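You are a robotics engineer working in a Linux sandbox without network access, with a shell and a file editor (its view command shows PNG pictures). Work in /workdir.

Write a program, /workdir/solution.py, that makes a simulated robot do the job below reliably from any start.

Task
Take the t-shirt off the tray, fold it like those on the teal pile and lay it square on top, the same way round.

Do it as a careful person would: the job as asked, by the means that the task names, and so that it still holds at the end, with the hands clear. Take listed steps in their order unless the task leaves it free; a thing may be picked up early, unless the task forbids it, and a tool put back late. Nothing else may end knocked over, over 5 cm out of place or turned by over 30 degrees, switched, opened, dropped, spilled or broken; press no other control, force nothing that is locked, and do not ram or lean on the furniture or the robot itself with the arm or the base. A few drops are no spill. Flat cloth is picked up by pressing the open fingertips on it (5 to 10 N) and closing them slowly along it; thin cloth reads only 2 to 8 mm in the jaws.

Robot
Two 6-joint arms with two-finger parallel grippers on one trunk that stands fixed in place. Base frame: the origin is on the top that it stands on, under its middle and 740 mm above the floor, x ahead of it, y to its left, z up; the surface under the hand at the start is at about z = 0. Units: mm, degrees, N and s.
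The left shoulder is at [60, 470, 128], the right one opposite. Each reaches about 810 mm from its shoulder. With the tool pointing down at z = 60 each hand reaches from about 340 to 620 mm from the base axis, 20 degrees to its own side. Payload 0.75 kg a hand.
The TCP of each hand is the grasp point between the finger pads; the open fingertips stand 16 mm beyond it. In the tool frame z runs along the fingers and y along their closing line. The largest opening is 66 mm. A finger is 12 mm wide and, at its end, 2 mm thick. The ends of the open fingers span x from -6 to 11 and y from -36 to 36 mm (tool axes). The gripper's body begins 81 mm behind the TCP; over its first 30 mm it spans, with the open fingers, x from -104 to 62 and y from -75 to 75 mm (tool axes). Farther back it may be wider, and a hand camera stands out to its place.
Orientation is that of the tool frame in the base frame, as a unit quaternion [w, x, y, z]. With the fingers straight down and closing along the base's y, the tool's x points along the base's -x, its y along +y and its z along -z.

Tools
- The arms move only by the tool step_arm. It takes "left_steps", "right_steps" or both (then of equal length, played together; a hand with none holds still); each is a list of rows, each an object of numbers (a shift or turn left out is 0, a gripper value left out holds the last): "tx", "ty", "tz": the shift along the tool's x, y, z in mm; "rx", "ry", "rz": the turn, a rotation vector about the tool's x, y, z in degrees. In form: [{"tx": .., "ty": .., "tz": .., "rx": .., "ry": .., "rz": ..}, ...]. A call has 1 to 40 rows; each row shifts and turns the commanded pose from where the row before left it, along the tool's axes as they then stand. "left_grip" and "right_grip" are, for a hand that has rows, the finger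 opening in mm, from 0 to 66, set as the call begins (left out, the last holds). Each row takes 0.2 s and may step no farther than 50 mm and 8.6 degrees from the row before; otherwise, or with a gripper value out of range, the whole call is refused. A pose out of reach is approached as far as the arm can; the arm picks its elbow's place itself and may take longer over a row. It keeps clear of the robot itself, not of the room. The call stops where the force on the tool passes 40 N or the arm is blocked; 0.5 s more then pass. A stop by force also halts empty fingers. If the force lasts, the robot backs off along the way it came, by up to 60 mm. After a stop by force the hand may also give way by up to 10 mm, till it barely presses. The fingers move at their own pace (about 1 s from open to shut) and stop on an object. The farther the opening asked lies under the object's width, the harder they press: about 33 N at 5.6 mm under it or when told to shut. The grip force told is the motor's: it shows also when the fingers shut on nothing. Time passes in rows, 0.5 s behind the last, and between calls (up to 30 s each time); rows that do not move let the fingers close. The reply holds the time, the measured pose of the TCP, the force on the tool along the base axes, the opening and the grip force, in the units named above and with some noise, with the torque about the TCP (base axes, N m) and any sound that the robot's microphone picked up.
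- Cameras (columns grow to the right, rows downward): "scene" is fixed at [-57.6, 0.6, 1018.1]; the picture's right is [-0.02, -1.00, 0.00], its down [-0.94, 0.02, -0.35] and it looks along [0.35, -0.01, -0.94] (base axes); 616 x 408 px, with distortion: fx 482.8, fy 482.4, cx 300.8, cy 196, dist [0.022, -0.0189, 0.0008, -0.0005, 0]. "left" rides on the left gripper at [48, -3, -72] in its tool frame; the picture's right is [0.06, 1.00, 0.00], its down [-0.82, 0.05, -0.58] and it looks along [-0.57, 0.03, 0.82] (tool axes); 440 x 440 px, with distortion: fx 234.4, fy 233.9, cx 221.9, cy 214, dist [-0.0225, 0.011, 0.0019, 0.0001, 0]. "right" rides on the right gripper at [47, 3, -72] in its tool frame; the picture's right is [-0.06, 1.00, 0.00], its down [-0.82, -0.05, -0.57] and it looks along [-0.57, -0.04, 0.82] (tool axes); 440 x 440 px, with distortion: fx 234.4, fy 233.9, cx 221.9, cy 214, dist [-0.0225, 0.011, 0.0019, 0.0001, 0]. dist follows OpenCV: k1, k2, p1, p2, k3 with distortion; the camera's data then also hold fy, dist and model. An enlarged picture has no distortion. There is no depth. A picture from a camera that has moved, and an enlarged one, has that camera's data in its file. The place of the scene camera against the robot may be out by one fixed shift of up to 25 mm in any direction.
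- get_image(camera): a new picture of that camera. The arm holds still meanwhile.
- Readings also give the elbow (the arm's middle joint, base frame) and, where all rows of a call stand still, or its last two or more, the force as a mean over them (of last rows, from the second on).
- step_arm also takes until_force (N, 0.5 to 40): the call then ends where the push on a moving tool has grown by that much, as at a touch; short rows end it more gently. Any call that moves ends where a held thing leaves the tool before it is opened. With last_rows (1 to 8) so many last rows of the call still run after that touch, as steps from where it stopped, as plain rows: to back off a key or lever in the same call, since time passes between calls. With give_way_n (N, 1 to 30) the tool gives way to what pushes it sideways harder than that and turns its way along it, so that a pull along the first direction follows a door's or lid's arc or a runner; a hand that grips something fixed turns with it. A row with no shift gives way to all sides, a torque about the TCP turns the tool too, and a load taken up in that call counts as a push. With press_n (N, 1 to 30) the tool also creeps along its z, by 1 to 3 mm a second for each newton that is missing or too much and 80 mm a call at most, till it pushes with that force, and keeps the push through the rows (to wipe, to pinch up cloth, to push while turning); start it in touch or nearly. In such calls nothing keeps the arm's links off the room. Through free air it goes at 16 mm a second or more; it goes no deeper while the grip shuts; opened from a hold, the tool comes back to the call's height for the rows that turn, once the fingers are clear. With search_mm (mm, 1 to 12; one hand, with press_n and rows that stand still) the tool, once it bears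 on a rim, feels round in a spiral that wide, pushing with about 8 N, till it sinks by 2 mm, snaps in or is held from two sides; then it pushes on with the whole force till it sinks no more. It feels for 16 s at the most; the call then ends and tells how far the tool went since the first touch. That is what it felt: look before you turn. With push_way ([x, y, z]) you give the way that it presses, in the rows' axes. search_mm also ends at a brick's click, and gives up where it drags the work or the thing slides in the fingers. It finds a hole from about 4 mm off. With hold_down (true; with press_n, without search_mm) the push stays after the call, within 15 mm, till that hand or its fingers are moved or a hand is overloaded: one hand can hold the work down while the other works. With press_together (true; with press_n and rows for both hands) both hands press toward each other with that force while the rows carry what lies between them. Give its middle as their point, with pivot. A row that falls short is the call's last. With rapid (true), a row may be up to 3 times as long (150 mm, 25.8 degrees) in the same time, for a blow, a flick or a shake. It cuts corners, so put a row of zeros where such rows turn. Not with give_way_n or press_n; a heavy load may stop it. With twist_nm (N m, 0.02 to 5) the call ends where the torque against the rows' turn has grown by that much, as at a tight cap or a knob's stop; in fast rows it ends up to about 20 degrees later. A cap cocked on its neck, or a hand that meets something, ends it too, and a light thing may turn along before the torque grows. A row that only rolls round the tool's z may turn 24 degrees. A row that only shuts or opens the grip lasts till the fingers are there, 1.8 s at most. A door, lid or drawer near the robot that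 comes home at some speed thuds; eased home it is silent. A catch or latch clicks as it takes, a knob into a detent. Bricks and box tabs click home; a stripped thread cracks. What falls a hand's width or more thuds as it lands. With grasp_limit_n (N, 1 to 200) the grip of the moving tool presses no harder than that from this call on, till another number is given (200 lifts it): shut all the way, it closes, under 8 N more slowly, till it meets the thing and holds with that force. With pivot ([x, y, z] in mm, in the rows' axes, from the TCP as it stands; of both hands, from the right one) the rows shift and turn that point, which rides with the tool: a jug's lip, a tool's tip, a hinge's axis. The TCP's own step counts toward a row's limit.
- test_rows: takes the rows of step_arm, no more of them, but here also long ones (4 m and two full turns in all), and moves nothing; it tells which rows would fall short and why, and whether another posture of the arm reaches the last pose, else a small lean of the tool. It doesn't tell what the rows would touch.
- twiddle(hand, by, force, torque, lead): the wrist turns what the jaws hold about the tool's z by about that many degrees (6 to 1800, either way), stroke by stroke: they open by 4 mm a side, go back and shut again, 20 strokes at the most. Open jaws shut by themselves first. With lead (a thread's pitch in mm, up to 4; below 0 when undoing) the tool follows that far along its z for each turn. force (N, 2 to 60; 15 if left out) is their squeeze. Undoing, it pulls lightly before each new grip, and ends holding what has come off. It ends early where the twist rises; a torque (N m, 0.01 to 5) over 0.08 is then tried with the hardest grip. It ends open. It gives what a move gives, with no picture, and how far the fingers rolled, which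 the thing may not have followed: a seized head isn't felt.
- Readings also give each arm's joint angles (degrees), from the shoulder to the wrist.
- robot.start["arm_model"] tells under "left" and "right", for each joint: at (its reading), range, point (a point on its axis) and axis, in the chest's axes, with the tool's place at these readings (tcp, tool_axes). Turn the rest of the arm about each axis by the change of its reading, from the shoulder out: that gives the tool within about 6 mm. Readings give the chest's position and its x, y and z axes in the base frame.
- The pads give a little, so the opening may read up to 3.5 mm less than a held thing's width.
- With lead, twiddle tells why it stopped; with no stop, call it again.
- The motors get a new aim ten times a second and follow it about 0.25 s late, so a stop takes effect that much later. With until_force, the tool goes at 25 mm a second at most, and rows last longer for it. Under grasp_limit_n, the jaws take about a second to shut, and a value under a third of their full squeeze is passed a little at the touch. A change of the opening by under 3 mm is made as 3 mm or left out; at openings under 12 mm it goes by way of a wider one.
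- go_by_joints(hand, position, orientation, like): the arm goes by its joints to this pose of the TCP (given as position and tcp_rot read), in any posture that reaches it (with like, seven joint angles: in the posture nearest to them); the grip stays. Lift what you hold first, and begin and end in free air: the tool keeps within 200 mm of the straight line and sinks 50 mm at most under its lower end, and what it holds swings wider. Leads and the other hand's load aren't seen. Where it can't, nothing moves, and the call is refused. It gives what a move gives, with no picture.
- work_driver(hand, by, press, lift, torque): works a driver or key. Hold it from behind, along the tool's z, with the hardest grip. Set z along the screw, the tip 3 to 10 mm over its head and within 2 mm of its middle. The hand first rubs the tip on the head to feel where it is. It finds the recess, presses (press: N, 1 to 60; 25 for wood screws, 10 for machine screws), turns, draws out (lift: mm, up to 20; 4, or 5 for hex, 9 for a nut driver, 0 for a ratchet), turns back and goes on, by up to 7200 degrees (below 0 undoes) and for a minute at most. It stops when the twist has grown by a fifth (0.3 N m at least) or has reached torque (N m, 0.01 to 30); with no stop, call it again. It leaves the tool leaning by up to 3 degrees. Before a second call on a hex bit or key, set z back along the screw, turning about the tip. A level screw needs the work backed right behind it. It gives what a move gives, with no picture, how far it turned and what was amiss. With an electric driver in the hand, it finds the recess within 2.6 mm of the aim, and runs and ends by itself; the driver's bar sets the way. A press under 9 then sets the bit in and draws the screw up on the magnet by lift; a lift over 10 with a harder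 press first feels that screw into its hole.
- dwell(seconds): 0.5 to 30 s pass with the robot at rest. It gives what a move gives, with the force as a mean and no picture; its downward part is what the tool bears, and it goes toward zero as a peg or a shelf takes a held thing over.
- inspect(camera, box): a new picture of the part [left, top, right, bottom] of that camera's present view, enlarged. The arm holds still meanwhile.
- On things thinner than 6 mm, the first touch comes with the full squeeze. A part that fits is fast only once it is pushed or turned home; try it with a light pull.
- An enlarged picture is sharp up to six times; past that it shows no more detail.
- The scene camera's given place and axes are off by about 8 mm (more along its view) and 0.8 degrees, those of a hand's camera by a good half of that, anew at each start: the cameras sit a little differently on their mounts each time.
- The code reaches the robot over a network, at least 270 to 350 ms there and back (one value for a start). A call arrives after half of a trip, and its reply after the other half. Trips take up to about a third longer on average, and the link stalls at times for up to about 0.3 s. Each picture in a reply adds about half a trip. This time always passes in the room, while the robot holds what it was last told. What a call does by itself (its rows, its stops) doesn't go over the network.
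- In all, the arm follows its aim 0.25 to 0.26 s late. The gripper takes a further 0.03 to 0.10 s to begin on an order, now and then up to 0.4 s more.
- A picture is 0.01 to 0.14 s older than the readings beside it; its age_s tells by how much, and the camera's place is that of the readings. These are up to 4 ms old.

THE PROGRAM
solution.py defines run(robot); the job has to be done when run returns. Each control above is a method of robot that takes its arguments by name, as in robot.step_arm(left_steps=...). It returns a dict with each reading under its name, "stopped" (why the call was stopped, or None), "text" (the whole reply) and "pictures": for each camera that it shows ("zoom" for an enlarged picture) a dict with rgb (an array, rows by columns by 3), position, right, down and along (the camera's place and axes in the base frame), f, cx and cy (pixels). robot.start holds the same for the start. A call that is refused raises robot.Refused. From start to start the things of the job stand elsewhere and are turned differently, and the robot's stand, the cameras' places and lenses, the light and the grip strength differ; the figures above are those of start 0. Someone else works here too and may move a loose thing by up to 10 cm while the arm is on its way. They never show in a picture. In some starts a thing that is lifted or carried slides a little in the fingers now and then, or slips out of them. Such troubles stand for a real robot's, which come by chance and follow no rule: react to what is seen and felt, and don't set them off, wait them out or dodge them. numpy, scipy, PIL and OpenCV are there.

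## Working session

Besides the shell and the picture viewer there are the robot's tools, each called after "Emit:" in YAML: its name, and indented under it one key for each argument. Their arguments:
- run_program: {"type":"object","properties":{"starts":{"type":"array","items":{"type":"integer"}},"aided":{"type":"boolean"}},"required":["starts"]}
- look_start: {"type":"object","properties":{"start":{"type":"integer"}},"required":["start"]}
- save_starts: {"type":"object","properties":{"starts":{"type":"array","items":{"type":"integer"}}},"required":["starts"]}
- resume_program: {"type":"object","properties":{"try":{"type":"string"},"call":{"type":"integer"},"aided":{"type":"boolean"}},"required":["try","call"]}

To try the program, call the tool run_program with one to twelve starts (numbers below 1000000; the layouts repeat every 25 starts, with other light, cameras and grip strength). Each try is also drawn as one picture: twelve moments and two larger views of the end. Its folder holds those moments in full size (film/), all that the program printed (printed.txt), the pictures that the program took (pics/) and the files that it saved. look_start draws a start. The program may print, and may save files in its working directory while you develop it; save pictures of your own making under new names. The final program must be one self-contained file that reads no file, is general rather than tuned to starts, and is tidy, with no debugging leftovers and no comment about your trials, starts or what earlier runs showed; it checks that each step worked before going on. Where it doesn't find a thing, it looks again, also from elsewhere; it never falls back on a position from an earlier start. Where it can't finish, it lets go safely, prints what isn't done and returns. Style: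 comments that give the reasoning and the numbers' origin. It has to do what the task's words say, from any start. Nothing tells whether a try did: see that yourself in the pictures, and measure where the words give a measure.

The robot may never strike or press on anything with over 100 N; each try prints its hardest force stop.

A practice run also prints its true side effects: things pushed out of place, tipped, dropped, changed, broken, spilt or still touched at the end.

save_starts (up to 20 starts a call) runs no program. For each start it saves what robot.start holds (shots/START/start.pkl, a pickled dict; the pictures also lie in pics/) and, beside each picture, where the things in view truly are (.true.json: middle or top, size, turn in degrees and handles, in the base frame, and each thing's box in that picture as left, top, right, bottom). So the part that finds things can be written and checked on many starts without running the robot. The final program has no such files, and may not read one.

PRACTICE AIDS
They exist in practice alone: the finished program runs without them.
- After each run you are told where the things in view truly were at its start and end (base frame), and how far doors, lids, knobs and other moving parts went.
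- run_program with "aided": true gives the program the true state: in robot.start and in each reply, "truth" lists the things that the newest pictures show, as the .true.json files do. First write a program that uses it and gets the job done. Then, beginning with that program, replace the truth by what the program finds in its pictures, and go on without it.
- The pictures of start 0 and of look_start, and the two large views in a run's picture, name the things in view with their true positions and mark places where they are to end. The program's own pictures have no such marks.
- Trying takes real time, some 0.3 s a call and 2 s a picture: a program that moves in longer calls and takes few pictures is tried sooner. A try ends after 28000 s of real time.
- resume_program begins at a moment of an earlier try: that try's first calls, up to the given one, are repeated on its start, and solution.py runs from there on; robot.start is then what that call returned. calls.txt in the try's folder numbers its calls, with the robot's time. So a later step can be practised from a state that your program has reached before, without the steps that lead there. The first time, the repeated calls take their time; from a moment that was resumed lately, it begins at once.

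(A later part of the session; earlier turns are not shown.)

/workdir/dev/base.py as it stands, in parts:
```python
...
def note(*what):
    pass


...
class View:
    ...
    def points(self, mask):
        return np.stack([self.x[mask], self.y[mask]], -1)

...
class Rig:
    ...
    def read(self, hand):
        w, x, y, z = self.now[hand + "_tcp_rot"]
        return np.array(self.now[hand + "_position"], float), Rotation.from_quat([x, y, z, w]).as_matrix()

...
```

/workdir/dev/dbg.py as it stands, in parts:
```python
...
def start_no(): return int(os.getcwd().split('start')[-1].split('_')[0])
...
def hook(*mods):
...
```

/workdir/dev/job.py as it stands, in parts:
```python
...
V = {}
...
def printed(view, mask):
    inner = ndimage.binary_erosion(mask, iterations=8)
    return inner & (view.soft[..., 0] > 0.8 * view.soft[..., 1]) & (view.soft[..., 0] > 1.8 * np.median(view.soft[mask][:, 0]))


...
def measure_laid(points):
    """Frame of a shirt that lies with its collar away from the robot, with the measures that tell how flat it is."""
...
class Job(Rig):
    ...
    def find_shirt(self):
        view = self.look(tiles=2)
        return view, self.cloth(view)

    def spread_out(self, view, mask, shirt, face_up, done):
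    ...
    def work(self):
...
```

```bash
cd /workdir; sed -n 420,660p dev/job.py; cat dev/t6.py; cat dev/res.py; cat dev/lg.sh; cat dev/crop.py
```

```text
                return self.lay_by_hem(view, mask, corners, hem.angle)
            corner = inside(view, mask, hem.xy(LENGTH, s * HALF), 12)
            if pinch_pose("left", corner, 0) is not None and corner[0] < 520:
                return self.shake_out((corner, hem.angle + s * 45))
        angles = (135, 90) if done[-1:] == ["hem"] else (-15, 40, 90)
        ends = [far_end(view, mask & (view.x < 525), way(angle)) for angle in angles]
        return self.shake_out(next((e for e in ends if 260 < dist(e[0], SHOULDER["left"][:2]) < 700), ends[-1]))

    def shirt_points(self, shirt, spare=HANDS):
        view = self.look(ys=(-400, 260), spare=spare)
        show("side", view)
        return shirt.uv(view.points(self.cloth(view)))

    def fold_side(self, own, shirt):
        s, cross, deeper = SIDE[own], OTHER[own], 8 * self.attempt
        uv = self.shirt_points(shirt) * [1, -s]
        sleeve = uv[(uv[:, 0] > 60) & (uv[:, 0] < 170)]
        tip = sleeve[sleeve[:, 1] > sleeve[:, 1].max() - 20 - deeper].mean(0)
        end = extent(uv, 0, 140, 15)[1]
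        held = {own: tip, cross: np.array([end - 26 - deeper, extent(uv, 1, end - 25)[1] - 12 - deeper])}
        if tip[1] < 165 or held[cross][1] < 125:
            raise Trouble("the side of the shirt does not lie open")
        line = {own: 138, cross: V["cross"]}
        note("side", own, held)
        self.pinch({own: (shirt.xy(held[own] * [1, -s]), shirt.angle + 90), cross: (shirt.xy(held[cross] * [1, -s]), s * 115)}, opening=34, tilt=30)
        floor = {h: min(self.tip(h)[2], 12) + V["sag"] * np.clip((dist(self.tip(h)[:2], SHOULDER[h][:2]) - 450) / 12, 8, 20) for h in HANDS}

        def arc(share, beyond=(0, 0), up=0):
            leg = {}
            for (h, (u, v)), more in zip(held.items(), beyond):
                radius = v - line[h]
                u -= V["span"] * min(3 * share, 1) * (h == own)
                xy = free_of_pole(h, shirt.xy(u, -s * (line[h] + radius * np.cos(np.pi * share) - more)))
                z = floor[h] + 10 + up + 14 * share + 0.75 * radius * np.sin(np.pi * share)
                leg[h] = at(xy, z), tool(-s * 90, 30 * (1 - share)) if h == own else tool(s * (115 + 15 * share), 30)
            return leg

        self.move(*[arc(share) for share in np.linspace(0, 1, 7)[1:]], step=25)
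        more, us = np.zeros(2), np.arange(170, 291, 20)
        for _ in range(3):
            uv = self.shirt_points(shirt, spare=()) * [1, -s]
            edges = np.array([extent(uv, 1, u, 3) for u in us])
            excess = edges[:, 1] - 103 if own == HANDS[0] else np.ptp(edges, axis=1) - 200
            excess = np.array([np.polyval(np.polyfit(us, excess, 1), 130), extent(uv, 1, 330, 3)[1] - 104])
            note("excess", edges[:, 1].round(), excess, more)
            if excess.max() < 3:
                break
            more = np.minimum(more + np.clip(excess * [1.6, 1.0], 0, 25), [65, 20])
            self.move(arc(1, more), step=15)
        self.release(opening=30)
        self.move({own: arc(1, more + 40, 20)[own]}, step=15)
        self.park()

    def check_strip(self, shirt):
        uv = self.shirt_points(shirt)
        edges = np.array([extent(uv, 1, u) for u in (60, 150, 250, 350, 440)])
        widths = np.ptp(edges, axis=1)
        note("strip", edges.round().tolist(), widths)
        if self.strict and not (186 < widths[:3].max() < 226 and 150 < widths.min() and widths[3:].max() < 222):
            raise Trouble("the sides are not folded straight")

    def halve(self, shirt):
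        deeper = 10 * self.attempt
        uv = self.shirt_points(shirt)
        at_top, hem = extent(uv, 1, 60).mean(), extent(uv, 1, 435)
        at_hem, half = hem.mean(), np.ptp(hem) / 2 - V["half"]
        spots = {h: free_of_pole(h, shirt.xy(extent(uv, 0, at_hem - SIDE[h] * half)[1] - 16 - deeper, at_hem - SIDE[h] * half)) for h in HANDS}
        held = {h: shirt.uv(xy)[0] for h, xy in spots.items()}
        note("hem", held)
        self.pinch({h: (xy, shirt.angle + 90) for h, xy in spots.items()}, opening=36, tilt=33)
        floor = {h: min(self.tip(h)[2], 12) for h in HANDS}

        def arc(share, beyond=0.0, up=0.0):
            leg = {}
            for h in HANDS:
                radius = held[h] - V["line"]
                xy = shirt.xy(V["line"] + radius * np.cos(np.pi * share) - beyond,
                              at_hem + (at_top - at_hem) * share - SIDE[h] * (half + V["taut"] * min(4 * share, 1)))
                leg[h] = at(xy, floor[h] + 10 + up + 22 * share + 0.8 * radius * np.sin(np.pi * share)), tool(shirt.angle + SIDE[h] * 90, 33)
            return leg

        self.move(*[arc(share) for share in np.linspace(0, 1, 9)[1:]], step=30)
        self.release(opening=30)
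        self.move(arc(1, 35, 0), arc(1, 40, 60), step=15)
        self.park()

    def find_packet(self):
        view = self.look((180, 620), (MIDDLE - 200, self.packet.box[:, 1].max() + 8 if self.pile_out else MIDDLE + 200), z=12)
        mask = solid(view.teal)
        self.packet = rectangle(view, mask)
        show("packet", view, lines=[self.packet.box])
        return view.points(mask)

    def fold(self):
        shirt = self.flatten()
        for h in HANDS:
            self.retry(3, self.fold_side, h, shirt)
        self.check_strip(shirt)
        self.retry(3, self.halve, shirt)
        points = self.find_packet()
        packet, uv = self.packet, shirt.uv(points)
        note("packet", packet.origin, round(packet.angle, 1), packet.size, "fill", round(len(points) / packet.size.prod(), 2), "fold", np.array([extent(uv, 0, v)[1].round() for v in (-70, 0, 70)]),
             "edges", [extent(uv, 1, u).round().tolist() for u in (50, 130, 200)])
        if self.strict and (len(points) < 0.84 * packet.size.prod() or np.abs(packet.size - [PILE_LENGTH, PILE_WIDTH]).max() > 20):
            raise Trouble("the folded shirt is not square")

    def find_pile(self, top=PILE_TOP, beyond=330):
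        self.pile = footprint(self.lookout("left", 400), top, beyond)

    def push_pile(self, goal):
        pile = self.pile
        s = np.sign(goal.origin[1] - pile.origin[1])
        rot = tool(s * 90 - np.clip(s * (goal.origin[0] - pile.origin[0]) / 6, -8, 8) + (1 if s > 0 else 0), 25)
        start, behind = pile.xy(0, -s * (PILE_WIDTH / 2 + 45)), goal.xy(0, -s * (PILE_WIDTH / 2 + 2))
        self.approach({"left": (start, rot)}, 66, hover=170)
        self.touch(["left"], 2, toward=-UP)
        self.press(["left"], 2, behind - start, rows=int(dist(start, behind) / 15), toward=-UP)
        self.adopt("left")
        self.move({"left": (at(behind - [0, s * 30], 30), rot)}, {"left": (at(behind - [0, s * 45], 170), rot)})
        self.park(["left"])
        self.pile = goal

    def fetch_pile(self):
        edge = self.packet.box[:, 1].max()
        self.find_pile(beyond=edge + 8)
        self.pile_home = self.pile_home or self.pile
        self.pile_out = True
        goal = Frame([self.pile_home.origin[0], edge + 25 + PILE_WIDTH / 2], 0)
        self.push_pile(goal)
        view = self.look((100, 540), (edge + 8, edge + 330), PILE_TOP)
        self.pile = footprint(view.cams, PILE_TOP, edge + 8)
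        if dist(self.pile.origin, goal.origin) > 40 or np.abs(self.pile.size - [PILE_LENGTH, PILE_WIDTH]).max() > 30:
            raise Trouble("the pile has not come along")

    def clear_pile(self):
        for _ in range(4):
            view = self.look()
            u, v = np.moveaxis(self.pile.uv(np.stack([view.x, view.y], -1)), 2, 0)
            loose = ndimage.binary_opening(view.teal & ((np.abs(u) > PILE_LENGTH / 2 + 30) | (np.abs(v) > PILE_WIDTH / 2 + 20)), iterations=3)
            in_the_way = loose & (v > -PILE_WIDTH / 2 - 70)
            note("clear", loose.sum(), in_the_way.sum())
            show("clear", view, mask=loose)
            if loose.sum() > 15000 and in_the_way.sum() < 500:
                return
            if loose.sum() > 8000:
                self.carry_off(inside(view, largest(loose), self.pile.xy(0, -PILE_WIDTH / 2 - 80), 20), 0)
            else:
                self.carry_off(self.pile.xy(0, 0), PILE_TOP + 15)
        raise Trouble("the shirt does not come off the pile")

    def return_pile(self):
        top = PILE_TOP + 25 * self.stacked
        if self.attempt:
            self.find_pile(top, 60)
        self.push_pile(self.pile_home)
        self.find_pile(top, 300)
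        if dist(self.pile.origin, self.pile_home.origin) > 36:
            raise Trouble("the pile is not back in its place")
        self.pile_out = False

    def lift_packet(self):
        points = self.find_packet()
        uv = self.packet.uv(points)
        packet, half, tilt = self.packet, 72, 30
        middle = extent(uv, 1, 50 - packet.size[0] / 2).mean()
        poses = {}
        for h in HANDS:
            v = middle + SIDE[h] * half
            poses[h] = packet.xy(extent(uv, 0, v)[0] + 12, v), turn(UP * np.radians(packet.angle)) @ tool(-SIDE[h] * 90, tilt)
        self.approach(poses, 44, hover=90)
        self.touch(HANDS, 3)
        self.shut(HANDS, 3)

    def place(self):
        half, tilt = 72, 30
        self.retry(2, self.lift_packet)
        x, y = (self.tip("left") + self.tip("right"))[:2] / 2
        self.move(pair(x + 15, y, 90, half + 2, tilt), pair(x + 70, y, 210, half + 2, tilt), pair(x + 70, y, 340, half + 2, tilt), step=30)
        self.check()
        length = PILE_LENGTH - V["held"]

        sag = {h: 0.0 for h in HANDS}

        def over(d, height):
            return {h: (at(self.pile.xy(d - PILE_LENGTH / 2, SIDE[h] * (half + 2)), PILE_TOP + height + sag[h]),
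                        tool(self.pile.angle - SIDE[h] * 90, tilt + (8 if h == "right" else 0))) for h in HANDS}

        self.move(over(V["from"], length + 85), over(V["from"], length + 40), {"rows": 2}, step=25)
        self.check()
        sag = {h: np.clip(self.tip(h)[2] - self.where(h)[0][2], 0, 30) for h in HANDS}
        self.move(over(V["from"], length - 9), step=15)
        self.move(over(20, length - 54), over(75, length - 99), over(140, 68), over(length - 25, 36), over(length, 25), step=15)
        self.release(opening=34)
        self.move(over(length + 40, 28), over(length + 40, 85), step=15)
        self.park()

    def judge(self):
        x, y = self.pile.origin
        view = self.look((x - 200, x + 200), (y - 200, y + 200), 62)
        show("placed", view, lines=[self.pile.xy(np.array([[1, 1], [1, -1], [-1, -1], [-1, 1]]) * [PILE_LENGTH / 2, PILE_WIDTH / 2])])
        logo, slant, spacing = find_print(view, self.pile)
        collar = logo - 133 * way(slant)
        uv = self.pile.uv(footprint(view.cams, 66, 0).points)
        overhang = np.abs(uv).max(0) - [PILE_LENGTH / 2, PILE_WIDTH / 2]
        note("judge", "collar", collar, "slant", round(slant, 1), "spacing", round(spacing, 1), uv.min(0), uv.max(0))
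        if overhang.max() > 15 or abs(collar[0] + 106) > 18 or abs(collar[1]) > 22 or abs(slant) > 9 or spacing < 51:
            raise Trouble("the shirt does not lie square on the pile")

    def fold_and_stack(self):
        self.strict = self.attempt < V["rounds"] - 1
        if self.pile_out:
            self.stacked = False
            self.retry(2, self.clear_pile)
            self.retry(3, self.return_pile)
        self.fold()
        self.retry(3, self.fetch_pile)
        self.place()
        self.stacked = True
        self.judge()

    def work(self):
        self.retry(2, self.calibrate)
        self.retry(2, self.find_pile)
        self.retry(5, self.unload_tray)
        try:
            self.retry(3, self.clear_tray)
            self.retry(V["rounds"], self.fold_and_stack)
        finally:
            if self.pile_out:
                self.retry(3, self.return_pile)
            if self.tray_home:
                self.retry(3, self.return_tray)
            self.move({h: ([200, SIDE[h] * 330, 330], tool(0)) for h in HANDS})
from mock import *
import os; os.chdir('/tmp/mock_start21'); open('log.txt','w')
import job,shape,dbg; from job import *
dbg.hook(base,shape,job)
base.fingertip_pixel=lambda cam,tcp,rot: project(cam,tcp+rot@TIP)
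V.update(cross=105,sag=1,span=8,lift=620,wanted=(103,98),half=16,taut=5,line=256,scoop=(35,46,8),held=24,tries=6,**{'from':-40})
D='/workdir/runs/024_start21/dbg/'
m=Mock(int(sys.argv[1])); j=Job(m); j.calibrate(); j.attempt=0
def scene(*p,pile=(10,420)):
    m.clear(); m.put(D+'135_pile.pkl',pile); [m.put(x) for x in p]
scene(D+'025_heap.pkl'); j.find_pile(); j.lift_heap(25)
scene(D+'042_state.pkl'); m.tray(265,-170); j.clear_tray()
def once(done):
    view,mask=j.find_shirt(); print(j.spread_out(view,mask,measure_laid(view.points(mask)) if done else None,printed(view,mask).sum()>500,done))
scene(D+'042_state.pkl'); once([])
scene('/workdir/runs/025_start21/dbg/082_diag.pkl'); print(j.shake_out(([300,100],0)))
scene('/workdir/runs/024_start7/dbg/080_diag.pkl'); print(j.shake_out(([300,100],0)))
scene(D+'055_diag.pkl'); print(j.shake_out(([300,100],0)))
scene(D+'067_state.pkl'); once([])
scene(D+'078_state.pkl'); once(['hem'])
scene('/workdir/runs/031_start115/dbg/235_state.pkl'); rl=j.release; j.release=lambda *a,**k:(rl(*a,**k),scene(),m.put('/workdir/runs/031_start121/dbg/181_state.pkl',(-70,-130))); once(['hem']); j.release=rl
scene(D+'078_state.pkl')
fs,hv=j.fold_side,j.halve
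def a(*x):
    fs(*x)
    if x[0]=='right': scene(); m.put(D+'119_side.pkl',(0,30))
def b(*x): hv(*x); scene(); m.put(D+'128_packet.pkl',(0,30))
j.fold_side,j.halve=a,b
j.flatten=lambda: measure_laid((lambda v,m:v.points(m))(*j.find_shirt()))
j.strict=False; j.fold()
pp=j.push_pile
def c(g): pp(g); scene(pile=(10,int(g.origin[1]-162))); m.put(D+'128_packet.pkl',(0,30)) if g.origin[1]<400 else 0
j.push_pile=c
j.fetch_pile(); j.place(); m.clear(); m.put(D+'147_placed.pkl',(10,30)); j.retry(1,lambda:None);
try: j.judge()
except Trouble as e: print(e)
co=j.carry_off; j.carry_off=lambda *a:(co(*a),m.put(D+'025_heap.pkl')); j.clear_pile(); j.retry(1,j.return_pile)
m.tray(265,-170); j.return_tray()
"""true outline of the placed shirt in the frame of the true pile top, from the TS lines of the logs"""
import sys,glob,re,ast,numpy as np
np.set_printoptions(precision=0,suppress=True,linewidth=200)
for run in sorted(glob.glob(f'/workdir/runs/{sys.argv[1]}_*'),key=lambda r:int(r.split('start')[1])):
    for l in open(run+'/log.txt'):
        if '] TS ' in l:
            a,b=l.split('] TS ')[1].split('}] ')
            t=ast.literal_eval(a+'}]')[0]; p=max(ast.literal_eval(b),key=lambda q:q[0][2]); c=np.array(p[0][:2]); ang=np.radians(p[1]-90)
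            R=np.array([[np.cos(ang),np.sin(ang)],[-np.sin(ang),np.cos(ang)]]); f=lambda q:(np.array(q)[...,:2]-c)@R.T
            k=f(t['corners']); e=k[0]-k[3] if abs((k[0]-k[3])[0])>abs((k[0]-k[1])[0]) else k[0]-k[1]
            us,vs=np.sort(k[:,0]),np.sort(k[:,1])
            print(run.split('/')[-1],'u',us,'v',vs,'turn %.1f'%((np.degrees(np.arctan2(e[1],e[0]))+90)%180-90),'neck',f(t['neck']),'own',f(t['own_corners']).round().tolist(),'top',t['top_z'])
#!/bin/bash
# short logs: lg.sh run pattern
for d in $(ls -d /workdir/runs/$1_* | sort -V); do echo "== $(basename $d)"; grep -v '^\[[0-9]* [0-9]*s [0-9]*r\]    ' $d/log.txt | grep -E "$2" | sed -E 's/ [0-9]+r\]/]/; s/np.float64//g; s/array//g; s/\.0([],])/\1/g; s/([0-9]\.[0-9])[0-9]+/\1/g; s/  +/ /g' | cut -c1-${3:-170}; done
import sys,glob,cv2,numpy as np,os,pickle
# crop.py runs patterns height x0 x1 y0 y1
H=int(sys.argv[3]); x0,x1,y0,y1=map(int,sys.argv[4:8]); ims=[]
for r in sys.argv[1].split(','):
  for run in sorted(glob.glob(f'/workdir/runs/{r}*' if '_' not in r else f'/workdir/runs/{r}')):
    for f in sorted(set(f for p in sys.argv[2].split(',') for f in glob.glob(f'{run}/dbg/{p}.png'))):
        d=pickle.load(open(f[:-3]+'pkl','rb')); im=cv2.imread(f)
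        im=cv2.warpAffine(im,np.float32([[1,0,y1-d['y0']],[0,1,x1-d['x0']]]),(y1-y0,x1-x0))
        im=cv2.resize(im,(int(im.shape[1]*H/im.shape[0]),H),interpolation=cv2.INTER_AREA); im=cv2.convertScaleAbs(im,alpha=1.45)
        cv2.putText(im,f.split('start')[1].split('/')[0]+':'+os.path.basename(f)[:-4],(2,14),0,.5,(0,0,255),2); ims.append(im)
n=max(1,min(len(ims),1850//ims[0].shape[1])); ims+=[ims[0]*0]*(-len(ims)%n)
cv2.imwrite('/workdir/v.png',np.vstack([np.hstack(ims[i:i+n]) for i in range(0,len(ims),n)]))
```

```bash
cd /workdir/dev; cat mock.py; python3 - <<'E'
import re
s=open('t6.py').read()
s=s.replace("def once(done):\n    view,mask=j.find_shirt(); print(j.spread_out(view,mask,measure_laid(view.points(mask)) if done else None,printed(view,mask).sum()>500,done))",
"def once(done):\n    view,mask=j.find_shirt(); fu=printed(view,mask).sum()>500; print(j.spread_out(view,mask,measure_laid(view.points(mask)) if done and not fu else None,fu,done))")
open('t6.py','w').write(s)
E
time python3 t6.py 21; grep -v '^\[[0-9]* [0-9]*s [0-9]*r\]    ' /tmp/mock_start21/log.txt | tail -60 | cut -c1-160
```

```text
"""A kinematic stand-in for the robot that shows recorded top views; only for catching programming errors."""
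import sys,pickle,glob,os; sys.path.insert(0,'/workdir/dev')
import numpy as np,cv2
from scipy.spatial.transform import Rotation as R
import base
from base import View,project
class Mock:
    class Refused(Exception): pass
    def __init__(s,start=21):
        s.start=pickle.load(open(f'/workdir/shots/{start}/start.pkl','rb')); s.st=dict(s.start); s.pose={}; s.mount={}
        for h in ('left','right'):
            w,x,y,z=s.start[h+'_tcp_rot']; p,r=np.array(s.start[h+'_position'],float),R.from_quat([x,y,z,w]).as_matrix(); s.pose[h]=[p,r]
            c=s.start['pictures'][h]; s.mount[h]=dict(c,position=r.T@(np.array(c['position'])-p),**{k:r.T@np.array(c[k]) for k in ('right','down','along')})
        rng=np.random.default_rng(0); n=cv2.GaussianBlur(rng.normal(size=(1100,1700)),(0,0),4)*100
        s.bg=np.clip(np.array([170,130,85])*(1+n[...,None]/100),0,255).astype(np.uint8); s.world=s.bg.copy(); s.calls=0
    def clear(s): s.world=s.bg.copy()
    def put(s,pkl,shift=(0,0),only_teal=True):
        d=pickle.load(open(sorted(glob.glob(pkl))[-1],'rb')); im=d['rgb']; f=im.astype(float)
        m=(f[...,1]>1.25*f[...,0])&(f[...,2]>1.15*f[...,0])
        from scipy import ndimage
        m=ndimage.binary_fill_holes(base.largest(m)) if only_teal else im.max(2)>0
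        r,c=np.nonzero(m); s.world[(r+900-d['x0']-shift[0]).astype(int),(c+950-d['y0']-shift[1]).astype(int)]=im[m]
    def tray(s,x,y): s.world[900-x-165:900-x+165,950-y-130:950-y+130]=(170,165,155)
    def render(s,c):
        H,W=c['rgb'].shape[:2]; u,v=np.meshgrid(np.arange(W),np.arange(H)); ray=((u-c['cx'])/c['f'])[...,None]*c['right']+((v-c['cy'])/c['f'])[...,None]*c['down']+c['along']
        p=c['position']+ray*((15-c['position'][2])/np.minimum(ray[...,2],-.01))[...,None]
        c={k:v for k,v in c.items() if k not in('dist','fy')}; c['rgb']=cv2.remap(s.world,(950-p[...,1]).astype('f'),(900-p[...,0]).astype('f'),cv2.INTER_LINEAR,borderMode=cv2.BORDER_REFLECT); return c
    def get_image(s,camera):
        if camera=='scene': c=s.start['pictures']['scene']
        else:
            p,r=s.pose[camera]; m=s.mount[camera]; c=dict(m,position=p+r@m['position'],**{k:r@m[k] for k in ('right','down','along')})
        return dict(pictures={camera:s.render(c)},text='',stopped=None)
    def inspect(s,camera,box):
        c=s.start['pictures']['scene']; k=2
        return dict(pictures={'zoom':s.render(dict(c,f=c['f']*k,cx=(c['cx']-box[0])*k,cy=(c['cy']-box[1])*k,rgb=np.zeros(((box[3]-box[1])*k,(box[2]-box[0])*k,3))))},text='',stopped=None)
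    def step_arm(s,**k):
        import json; json.dumps(k); s.calls+=1; st=dict(s.st,text='',stopped=None,clock=s.calls)
        for h in ('left','right'):
            assert h+'_grip' not in k or h+'_steps' in k
            assert 1<=len(k.get(h+'_steps',[0]))<=40
            for row in k.get(h+'_steps',[]):
                t=np.array([row[a] for a in('tx','ty','tz')]); w=np.array([row[a] for a in('rx','ry','rz')]); assert np.linalg.norm(t)<=50 and np.linalg.norm(w)<=8.6
                p,r=s.pose[h]; s.pose[h]=[p+r@t,r@R.from_rotvec(np.radians(w)).as_matrix()]
            p,r=s.pose[h]; x,y,z,w=R.from_matrix(r).as_quat(); st[h+'_position']=list(p); st[h+'_tcp_rot']=[w,x,y,z]
            if h+'_grip' in k: st[h+'_finger_gap']=max(k[h+'_grip'],3)
        s.st=st; return st
sleeves
shaken
hem
sleeves
hem
sleeves
hem
the shirt does not lie square on the pile
[26 14s 1r] calibration [0. 0. 0. 0. 0. 0. 0. 0. 0. 0. 0. 0.]
[29 15s 2r] aligned [ 1.2 -0.2  0.1] 0.71 119672
[31 16s 4r] aligned [1.1 0.2 0.3] 0.62 153083
[33 17s 7r] aligned [0.9 0.3 0.6] 0.67 139892
[34 18s 7r] footprint [309.1 586. ] 0.7 [219.1 202.1]
[42 24s 7r] tray [ 264.  -169.5] 0.0 [330. 259.]
[49 29s 8r] hem fit 0.35 81
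[60 38s 9r] grip? 0.35 0.52 False
[60 38s 9r] diag right sleeves
[79 55s 11r] corner 1.5 2.3
[79 55s 11r] grip? 0.53 0.86 True
[79 55s 11r] diag right diagonal
[86 61s 11r] corner 1.5 2.3
[86 61s 12r] grip? 0.53 0.86 True
[86 61s 12r] diag right diagonal
[93 67s 12r] corner 1.5 2.3
[93 67s 12r] grip? 0.53 0.86 True
[93 67s 12r] diag right diagonal
[110 82s 14r] corner 2.2 0.1
[110 82s 14r] grip? 0.59 0.79 True
[110 82s 14r] diag right hem
[131 101s 16r] grip? 0.38 0.81 False
[131 101s 16r] diag left sleeves
[141 109s 17r] hem fit 0.92 -175
[151 117s 18r] laid [561.8 -47.5] -179.8 [491.2 487.8 480.4] 351 224 0
[160 124s 19r] hem fit 0.72 181
[180 140s 21r] laid [561.8 -47.5] -179.8 [491.2 487.8 480.4] 351 224 0
[181 140s 21r] side left {'left': array([ 95.7, 211.4]), 'right': array([465.2, 166.6])}
[186 144s 21r] excess [195. 185. 175. 176. 176. 176. 176.] [90.7 72. ] [0. 0.]
[188 145s 21r] excess [195. 185. 175. 176. 176. 176. 176.] [90.7 72. ] [25. 20.]
[190 146s 22r] excess [195. 185. 175. 176. 176. 176. 176.] [90.7 72. ] [50. 20.]
[195 150s 22r] side right {'right': array([ 98.9, 220. ]), 'left': array([454.4, 163.5])}
[200 154s 23r] excess [194. 186. 176. 175. 175. 175. 175.] [186.8  72. ] [0. 0.]
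[202 155s 23r] excess [194. 186. 176. 175. 175. 175. 175.] [186.8  72. ] [25. 20.]
[204 156s 23r] excess [194. 186. 176. 175. 175. 175. 175.] [186.8  72. ] [50. 20.]
[209 160s 23r] strip [[-70.0, 115.0], [-86.0, 102.0], [-106.0, 94.0], [-119.0, 82.0], [-117.0, 58.0]] [185.1 188.1 200.1 201.1 175.1]
[210 160s 24r] hem {'left': np.float64(469.3741159392779), 'right': np.float64(471.94973054630395)}
[218 167s 24r] packet [413.4 -50.9] -2.8 [248.4 207.9] fill 0.87 fold [265. 272. 274.] edges [[-69.0, 111.0], [-84.0, 107.0], [-100.0, 104.0]]
[221 168s 26r] aligned [ 1.2 -0.2  0.1] 0.69 119672
[223 169s 28r] aligned [1.1 0.2 0.3] 0.6 153083
[225 170s 30r] aligned [0.8 0.3 0.6] 0.64 139892
[226 171s 31r] footprint [309.1 585.9] 0.7 [219.1 202.1]
[232 176s 31r] footprint [309.7 187.7] 1.1 [223.8 204.7]
[244 186s 32r] footprint [294.2 171.7] 2.8 [244.4 204. ]
[244 186s 32r] judge collar [-144.9   -3.8] slant -0.3 spacing 53.2 [-139.9 -118.2] [105.7  89.6]
[245 186s 32r] clear 0 0
[252 192s 33r] clear 35223 0
[260 198s 35r] aligned [ 1.3 -0.2  0.1] 0.71 119672
[262 199s 37r] aligned [1.1 0.1 0.3] 0.61 153083
[264 200s 39r] aligned [0.8 0.3 0.6] 0.66 139892
[265 201s 39r] footprint [308.5 588.8] 0.5 [218.1 202.4]
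[271 206s 40r] tray [ 264.  -169.5] 0.0 [330. 259.]
real	0m40.251s
user	0m40.466s
sys	0m1.292s
```

```bash
cd /workdir; cat > solution.py <<'E'
import os,sys,traceback,json,glob; sys.path.insert(0,'/workdir/dev')
import base,shape,job,dbg
from job import *
dbg.hook(base,shape,job)
def run(robot):
    try: go(robot)
    except Exception: dbg.note(traceback.format_exc()[-700:])
def go(robot):
    k=dbg.start_no()%12
    V.update(cross=105,sag=[1.0,1.5][k%2],span=[0,8][k//2%2],half=21,taut=6,line=258,held=24,tries=6,rounds=5,**{'from':-25})
    j=Job(robot); dbg.note(V)
    judge,stack,strip=j.judge,j.fold_and_stack,j.check_strip
    def judged():
        try: judge()
        finally:
            dbg.note('TS',[t for t in j.truth if t['name']=='teal t-shirt'],[(t['centre'],t['yaw']) for t in j.truth if 'folded' in t['name']]); dbg.note('CK placed',j.n)
        dbg.note('GOOD')
    def fold_and_stack():
        if j.now['clock']>380: return
        dbg.note('ROUND',j.attempt); stack()
    def check_strip(shirt):
        j.strict=False; strip(shirt)
    j.judge,j.fold_and_stack,j.check_strip=judged,fold_and_stack,check_strip
    j.work(); dbg.note('END')
E
cp dev/job.py dev/job_032.py
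```

```text
(no output)
```

Emit:
run_program:
  starts: [124,125,126,127,128,129,130,131,132,133,134,135]
  aided: true

```text
start 124: the program ran to its end; ended at 451 s after 181 calls; force stops 3, the hardest at 40 N; side effects: none; picture: runs/032_start124/film.png
truly, at the start (base frame, mm): teal t-shirt middle [275.0, -197.0, 32.0], its own corners (two of the hem, then the upper outer ends) [[371.0, -257.0, 6.0], [283.0, -137.0, 5.0], [282.0, -156.0, 24.0], [303.0, -282.0, 5.0]], the middle of its top edge [210.0, -170.0, 9.0], 21% lying open; folded teal t-shirt middle [321.0, 583.0, 31.0], turned 91.0 degrees; folded teal t-shirt middle [313.0, 578.0, 10.0], turned 89.0 degrees; laundry tray middle [273.0, -197.0, 11.0], turned 85.0 degrees
truly, at the end (base frame, mm): teal t-shirt middle [410.0, 1.0, 15.0], its own corners (two of the hem, then the upper outer ends) [[526.0, -85.0, 14.0], [542.0, 16.0, 10.0], [446.0, 5.0, 9.0], [441.0, -9.0, 26.0]], the middle of its top edge [508.0, -23.0, 2.0], 24% lying open; laundry tray middle [263.0, -200.0, 11.0], turned 87.0 degrees; folded teal t-shirt middle [312.0, 582.0, 31.0], turned 85.0 degrees; folded teal t-shirt middle [305.0, 590.0, 10.0], turned 85.0 degrees

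start 125: the program ran to its end; ended at 458 s after 169 calls; force stops 0; side effects: none; picture: runs/032_start125/film.png
truly, at the start (base frame, mm): teal t-shirt middle [270.0, -184.0, 32.0], its own corners (two of the hem, then the upper outer ends) [[349.0, -265.0, 6.0], [291.0, -127.0, 5.0], [286.0, -146.0, 24.0], [277.0, -273.0, 5.0]], the middle of its top edge [213.0, -143.0, 9.0], 21% lying open; folded teal t-shirt middle [321.0, 583.0, 31.0], turned 91.0 degrees; folded teal t-shirt middle [313.0, 578.0, 10.0], turned 89.0 degrees; laundry tray middle [268.0, -184.0, 11.0], turned 71.0 degrees
truly, at the end (base frame, mm): teal t-shirt middle [364.0, 557.0, 57.0], its own corners (two of the hem, then the upper outer ends) [[246.0, 524.0, 48.0], [289.0, 655.0, 49.0], [299.0, 588.0, 70.0], [301.0, 495.0, 57.0]], the middle of its top edge [247.0, 550.0, 49.0], 27% lying open; laundry tray middle [269.0, -192.0, 11.0], turned 68.0 degrees; folded teal t-shirt middle [342.0, 568.0, 31.0], turned 85.0 degrees; folded teal t-shirt middle [335.0, 569.0, 10.0], turned 85.0 degrees

start 126: the program ran to its end; ended at 764 s after 292 calls; force stops 0; side effects: none; picture: runs/032_start126/film.png
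truly, at the start (base frame, mm): teal t-shirt middle [312.0, -200.0, 32.0], its own corners (two of the hem, then the upper outer ends) [[416.0, -242.0, 6.0], [308.0, -139.0, 5.0], [311.0, -158.0, 24.0], [353.0, -278.0, 5.0]], the middle of its top edge [242.0, -184.0, 9.0], 21% lying open; folded teal t-shirt middle [321.0, 583.0, 31.0], turned 91.0 degrees; folded teal t-shirt middle [313.0, 578.0, 10.0], turned 89.0 degrees; laundry tray middle [309.0, -200.0, 11.0], turned 95.0 degrees
truly, at the end (base frame, mm): teal t-shirt middle [341.0, 567.0, 60.0], its own corners (two of the hem, then the upper outer ends) [[257.0, 539.0, 48.0], [258.0, 637.0, 57.0], [312.0, 630.0, 60.0], [274.0, 503.0, 59.0]], the middle of its top edge [233.0, 593.0, 43.0], 25% lying open; laundry tray middle [325.0, -199.0, 11.0], turned 88.0 degrees; folded teal t-shirt middle [326.0, 573.0, 31.0], turned 83.0 degrees; folded teal t-shirt middle [322.0, 582.0, 10.0], turned 83.0 degrees

start 127: the program ran to its end; ended at 449 s after 177 calls; force stops 1, the hardest at 40 N; side effects: none; picture: runs/032_start127/film.png
truly, at the start (base frame, mm): teal t-shirt middle [306.0, -200.0, 32.0], its own corners (two of the hem, then the upper outer ends) [[391.0, -275.0, 6.0], [323.0, -142.0, 5.0], [319.0, -161.0, 24.0], [319.0, -288.0, 5.0]], the middle of its top edge [245.0, -163.0, 9.0], 21% lying open; folded teal t-shirt middle [321.0, 583.0, 31.0], turned 91.0 degrees; folded teal t-shirt middle [313.0, 578.0, 10.0], turned 89.0 degrees; laundry tray middle [304.0, -200.0, 11.0], turned 75.0 degrees
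truly, at the end (base frame, mm): teal t-shirt middle [322.0, 577.0, 55.0], its own corners (two of the hem, then the upper outer ends) [[197.0, 525.0, 54.0], [201.0, 689.0, 9.0], [279.0, 637.0, 52.0], [273.0, 537.0, 54.0]], the middle of its top edge [216.0, 592.0, 52.0], 29% lying open; laundry tray middle [295.0, -205.0, 11.0], turned 77.0 degrees; folded teal t-shirt middle [308.0, 576.0, 31.0], turned 88.0 degrees; folded teal t-shirt middle [300.0, 582.0, 10.0], turned 87.0 degrees

start 128: the program ran to its end; ended at 746 s after 283 calls; force stops 0; side effects: none; picture: runs/032_start128/film.png
truly, at the start (base frame, mm): teal t-shirt middle [271.0, -178.0, 32.0], its own corners (two of the hem, then the upper outer ends) [[347.0, -262.0, 6.0], [294.0, -122.0, 5.0], [288.0, -141.0, 24.0], [274.0, -267.0, 5.0]], the middle of its top edge [215.0, -134.0, 9.0], 21% lying open; folded teal t-shirt middle [321.0, 583.0, 31.0], turned 91.0 degrees; folded teal t-shirt middle [313.0, 578.0, 10.0], turned 89.0 degrees; laundry tray middle [268.0, -178.0, 11.0], turned 69.0 degrees
truly, at the end (base frame, mm): teal t-shirt middle [332.0, 575.0, 57.0], its own corners (two of the hem, then the upper outer ends) [[240.0, 487.0, 49.0], [236.0, 684.0, 39.0], [296.0, 611.0, 57.0], [265.0, 553.0, 67.0]], the middle of its top edge [222.0, 599.0, 46.0], 27% lying open; laundry tray middle [271.0, -187.0, 11.0], turned 67.0 degrees; folded teal t-shirt middle [311.0, 570.0, 31.0], turned 85.0 degrees; folded teal t-shirt middle [307.0, 578.0, 10.0], turned 85.0 degrees

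start 129: the program ran to its end; ended at 829 s after 288 calls; force stops 0; side effects: none; picture: runs/032_start129/film.png
truly, at the start (base frame, mm): teal t-shirt middle [286.0, -138.0, 32.0], its own corners (two of the hem, then the upper outer ends) [[371.0, -212.0, 6.0], [303.0, -80.0, 5.0], [299.0, -99.0, 24.0], [300.0, -226.0, 5.0]], the middle of its top edge [225.0, -101.0, 9.0], 21% lying open; folded teal t-shirt middle [321.0, 583.0, 31.0], turned 91.0 degrees; folded teal t-shirt middle [313.0, 578.0, 10.0], turned 89.0 degrees; laundry tray middle [284.0, -138.0, 11.0], turned 76.0 degrees
truly, at the end (base frame, mm): teal t-shirt middle [317.0, 45.0, 12.0], its own corners (two of the hem, then the upper outer ends) [[107.0, -52.0, 2.0], [98.0, 176.0, 2.0], [466.0, 155.0, 4.0], [429.0, -21.0, 25.0]], the middle of its top edge [521.0, -4.0, 9.0], 45% lying open; laundry tray middle [276.0, -140.0, 11.0], turned 80.0 degrees; folded teal t-shirt middle [313.0, 577.0, 31.0], turned 86.0 degrees; folded teal t-shirt middle [306.0, 584.0, 10.0], turned 86.0 degrees

start 130: the program ran to its end; ended at 446 s after 166 calls; force stops 0; side effects: none; picture: runs/032_start130/film.png
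truly, at the start (base frame, mm): teal t-shirt middle [287.0, -216.0, 32.0], its own corners (two of the hem, then the upper outer ends) [[386.0, -269.0, 6.0], [290.0, -155.0, 5.0], [291.0, -175.0, 24.0], [319.0, -299.0, 5.0]], the middle of its top edge [219.0, -193.0, 9.0], 21% lying open; folded teal t-shirt middle [321.0, 583.0, 31.0], turned 91.0 degrees; folded teal t-shirt middle [313.0, 578.0, 10.0], turned 89.0 degrees; laundry tray middle [284.0, -216.0, 11.0], turned 88.0 degrees
truly, at the end (base frame, mm): teal t-shirt middle [339.0, 584.0, 55.0], its own corners (two of the hem, then the upper outer ends) [[197.0, 502.0, 24.0], [247.0, 694.0, 37.0], [311.0, 648.0, 62.0], [293.0, 539.0, 54.0]], the middle of its top edge [235.0, 621.0, 51.0], 29% lying open; laundry tray middle [293.0, -221.0, 11.0], turned 84.0 degrees; folded teal t-shirt middle [324.0, 578.0, 31.0], turned 83.0 degrees; folded teal t-shirt middle [318.0, 586.0, 10.0], turned 82.0 degrees

start 131: the program ran to its end; ended at 918 s after 338 calls; force stops 2, the hardest at 55 N; side effects: none; picture: runs/032_start131/film.png
truly, at the start (base frame, mm): teal t-shirt middle [291.0, -135.0, 32.0], its own corners (two of the hem, then the upper outer ends) [[375.0, -210.0, 6.0], [308.0, -77.0, 5.0], [304.0, -96.0, 24.0], [303.0, -223.0, 5.0]], the middle of its top edge [231.0, -97.0, 9.0], 21% lying open; folded teal t-shirt middle [321.0, 583.0, 31.0], turned 91.0 degrees; folded teal t-shirt middle [313.0, 578.0, 10.0], turned 89.0 degrees; laundry tray middle [288.0, -135.0, 11.0], turned 75.0 degrees
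truly, at the end (base frame, mm): teal t-shirt middle [336.0, 575.0, 57.0], its own corners (two of the hem, then the upper outer ends) [[244.0, 524.0, 56.0], [254.0, 674.0, 48.0], [276.0, 630.0, 66.0], [283.0, 517.0, 69.0]], the middle of its top edge [222.0, 597.0, 43.0], 27% lying open; laundry tray middle [284.0, -140.0, 11.0], turned 78.0 degrees; folded teal t-shirt middle [319.0, 572.0, 31.0], turned 83.0 degrees; folded teal t-shirt middle [314.0, 580.0, 10.0], turned 84.0 degrees

start 132: the program ran to its end; ended at 477 s after 181 calls; force stops 0; side effects: none; picture: runs/032_start132/film.png
truly, at the start (base frame, mm): teal t-shirt middle [265.0, -204.0, 32.0], its own corners (two of the hem, then the upper outer ends) [[339.0, -289.0, 6.0], [290.0, -148.0, 5.0], [284.0, -167.0, 24.0], [266.0, -293.0, 5.0]], the middle of its top edge [211.0, -158.0, 9.0], 21% lying open; folded teal t-shirt middle [321.0, 583.0, 31.0], turned 91.0 degrees; folded teal t-shirt middle [313.0, 578.0, 10.0], turned 89.0 degrees; laundry tray middle [263.0, -203.0, 11.0], turned 67.0 degrees
truly, at the end (base frame, mm): teal t-shirt middle [339.0, 567.0, 56.0], its own corners (two of the hem, then the upper outer ends) [[197.0, 511.0, 54.0], [231.0, 657.0, 52.0], [318.0, 596.0, 52.0], [284.0, 564.0, 67.0]], the middle of its top edge [234.0, 612.0, 62.0], 27% lying open; laundry tray middle [259.0, -205.0, 11.0], turned 66.0 degrees; folded teal t-shirt middle [320.0, 577.0, 10.0], turned 83.0 degrees

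start 133: the program ran to its end; ended at 445 s after 171 calls; force stops 0; side effects: none; picture: runs/032_start133/film.png
truly, at the start (base frame, mm): teal t-shirt middle [284.0, -136.0, 32.0], its own corners (two of the hem, then the upper outer ends) [[394.0, -162.0, 6.0], [272.0, -76.0, 5.0], [277.0, -95.0, 24.0], [337.0, -207.0, 5.0]], the middle of its top edge [213.0, -131.0, 9.0], 21% lying open; folded teal t-shirt middle [321.0, 583.0, 31.0], turned 91.0 degrees; folded teal t-shirt middle [313.0, 578.0, 10.0], turned 89.0 degrees; laundry tray middle [282.0, -136.0, 11.0], turned 103.0 degrees
truly, at the end (base frame, mm): teal t-shirt middle [339.0, 567.0, 58.0], its own corners (two of the hem, then the upper outer ends) [[217.0, 519.0, 43.0], [278.0, 641.0, 53.0], [289.0, 619.0, 72.0], [272.0, 519.0, 55.0]], the middle of its top edge [226.0, 589.0, 44.0], 27% lying open; laundry tray middle [287.0, -139.0, 11.0], turned 102.0 degrees; folded teal t-shirt middle [330.0, 568.0, 31.0], turned 84.0 degrees; folded teal t-shirt middle [323.0, 577.0, 10.0], turned 83.0 degrees

start 134: the program ran to its end; ended at 447 s after 170 calls; force stops 0; side effects: none; picture: runs/032_start134/film.png
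truly, at the start (base frame, mm): teal t-shirt middle [264.0, -205.0, 32.0], its own corners (two of the hem, then the upper outer ends) [[371.0, -240.0, 6.0], [257.0, -145.0, 5.0], [261.0, -164.0, 24.0], [310.0, -281.0, 5.0]], the middle of its top edge [194.0, -194.0, 9.0], 21% lying open; folded teal t-shirt middle [321.0, 583.0, 31.0], turned 91.0 degrees; folded teal t-shirt middle [313.0, 578.0, 10.0], turned 89.0 degrees; laundry tray middle [262.0, -206.0, 11.0], turned 98.0 degrees
truly, at the end (base frame, mm): teal t-shirt middle [335.0, 574.0, 57.0], its own corners (two of the hem, then the upper outer ends) [[197.0, 504.0, 22.0], [261.0, 654.0, 47.0], [322.0, 652.0, 67.0], [238.0, 496.0, 47.0]], the middle of its top edge [232.0, 608.0, 47.0], 28% lying open; laundry tray middle [269.0, -210.0, 11.0], turned 95.0 degrees; folded teal t-shirt middle [323.0, 583.0, 10.0], turned 82.0 degrees

start 135: the program ran to its end; ended at 550 s after 203 calls; force stops 0; side effects: none; picture: runs/032_start135/film.png
truly, at the start (base frame, mm): teal t-shirt middle [298.0, -132.0, 32.0], its own corners (two of the hem, then the upper outer ends) [[408.0, -153.0, 6.0], [282.0, -74.0, 5.0], [289.0, -92.0, 24.0], [354.0, -201.0, 5.0]], the middle of its top edge [226.0, -131.0, 9.0], 21% lying open; folded teal t-shirt middle [321.0, 583.0, 31.0], turned 91.0 degrees; folded teal t-shirt middle [313.0, 578.0, 10.0], turned 89.0 degrees; laundry tray middle [295.0, -133.0, 11.0], turned 106.0 degrees
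truly, at the end (base frame, mm): teal t-shirt middle [336.0, 585.0, 57.0], its own corners (two of the hem, then the upper outer ends) [[193.0, 498.0, 26.0], [215.0, 641.0, 47.0], [307.0, 624.0, 71.0], [312.0, 579.0, 66.0]], the middle of its top edge [231.0, 598.0, 60.0], 28% lying open; laundry tray middle [305.0, -139.0, 11.0], turned 101.0 degrees; folded teal t-shirt middle [320.0, 584.0, 31.0], turned 87.0 degrees; folded teal t-shirt middle [312.0, 589.0, 10.0], turned 86.0 degrees
```

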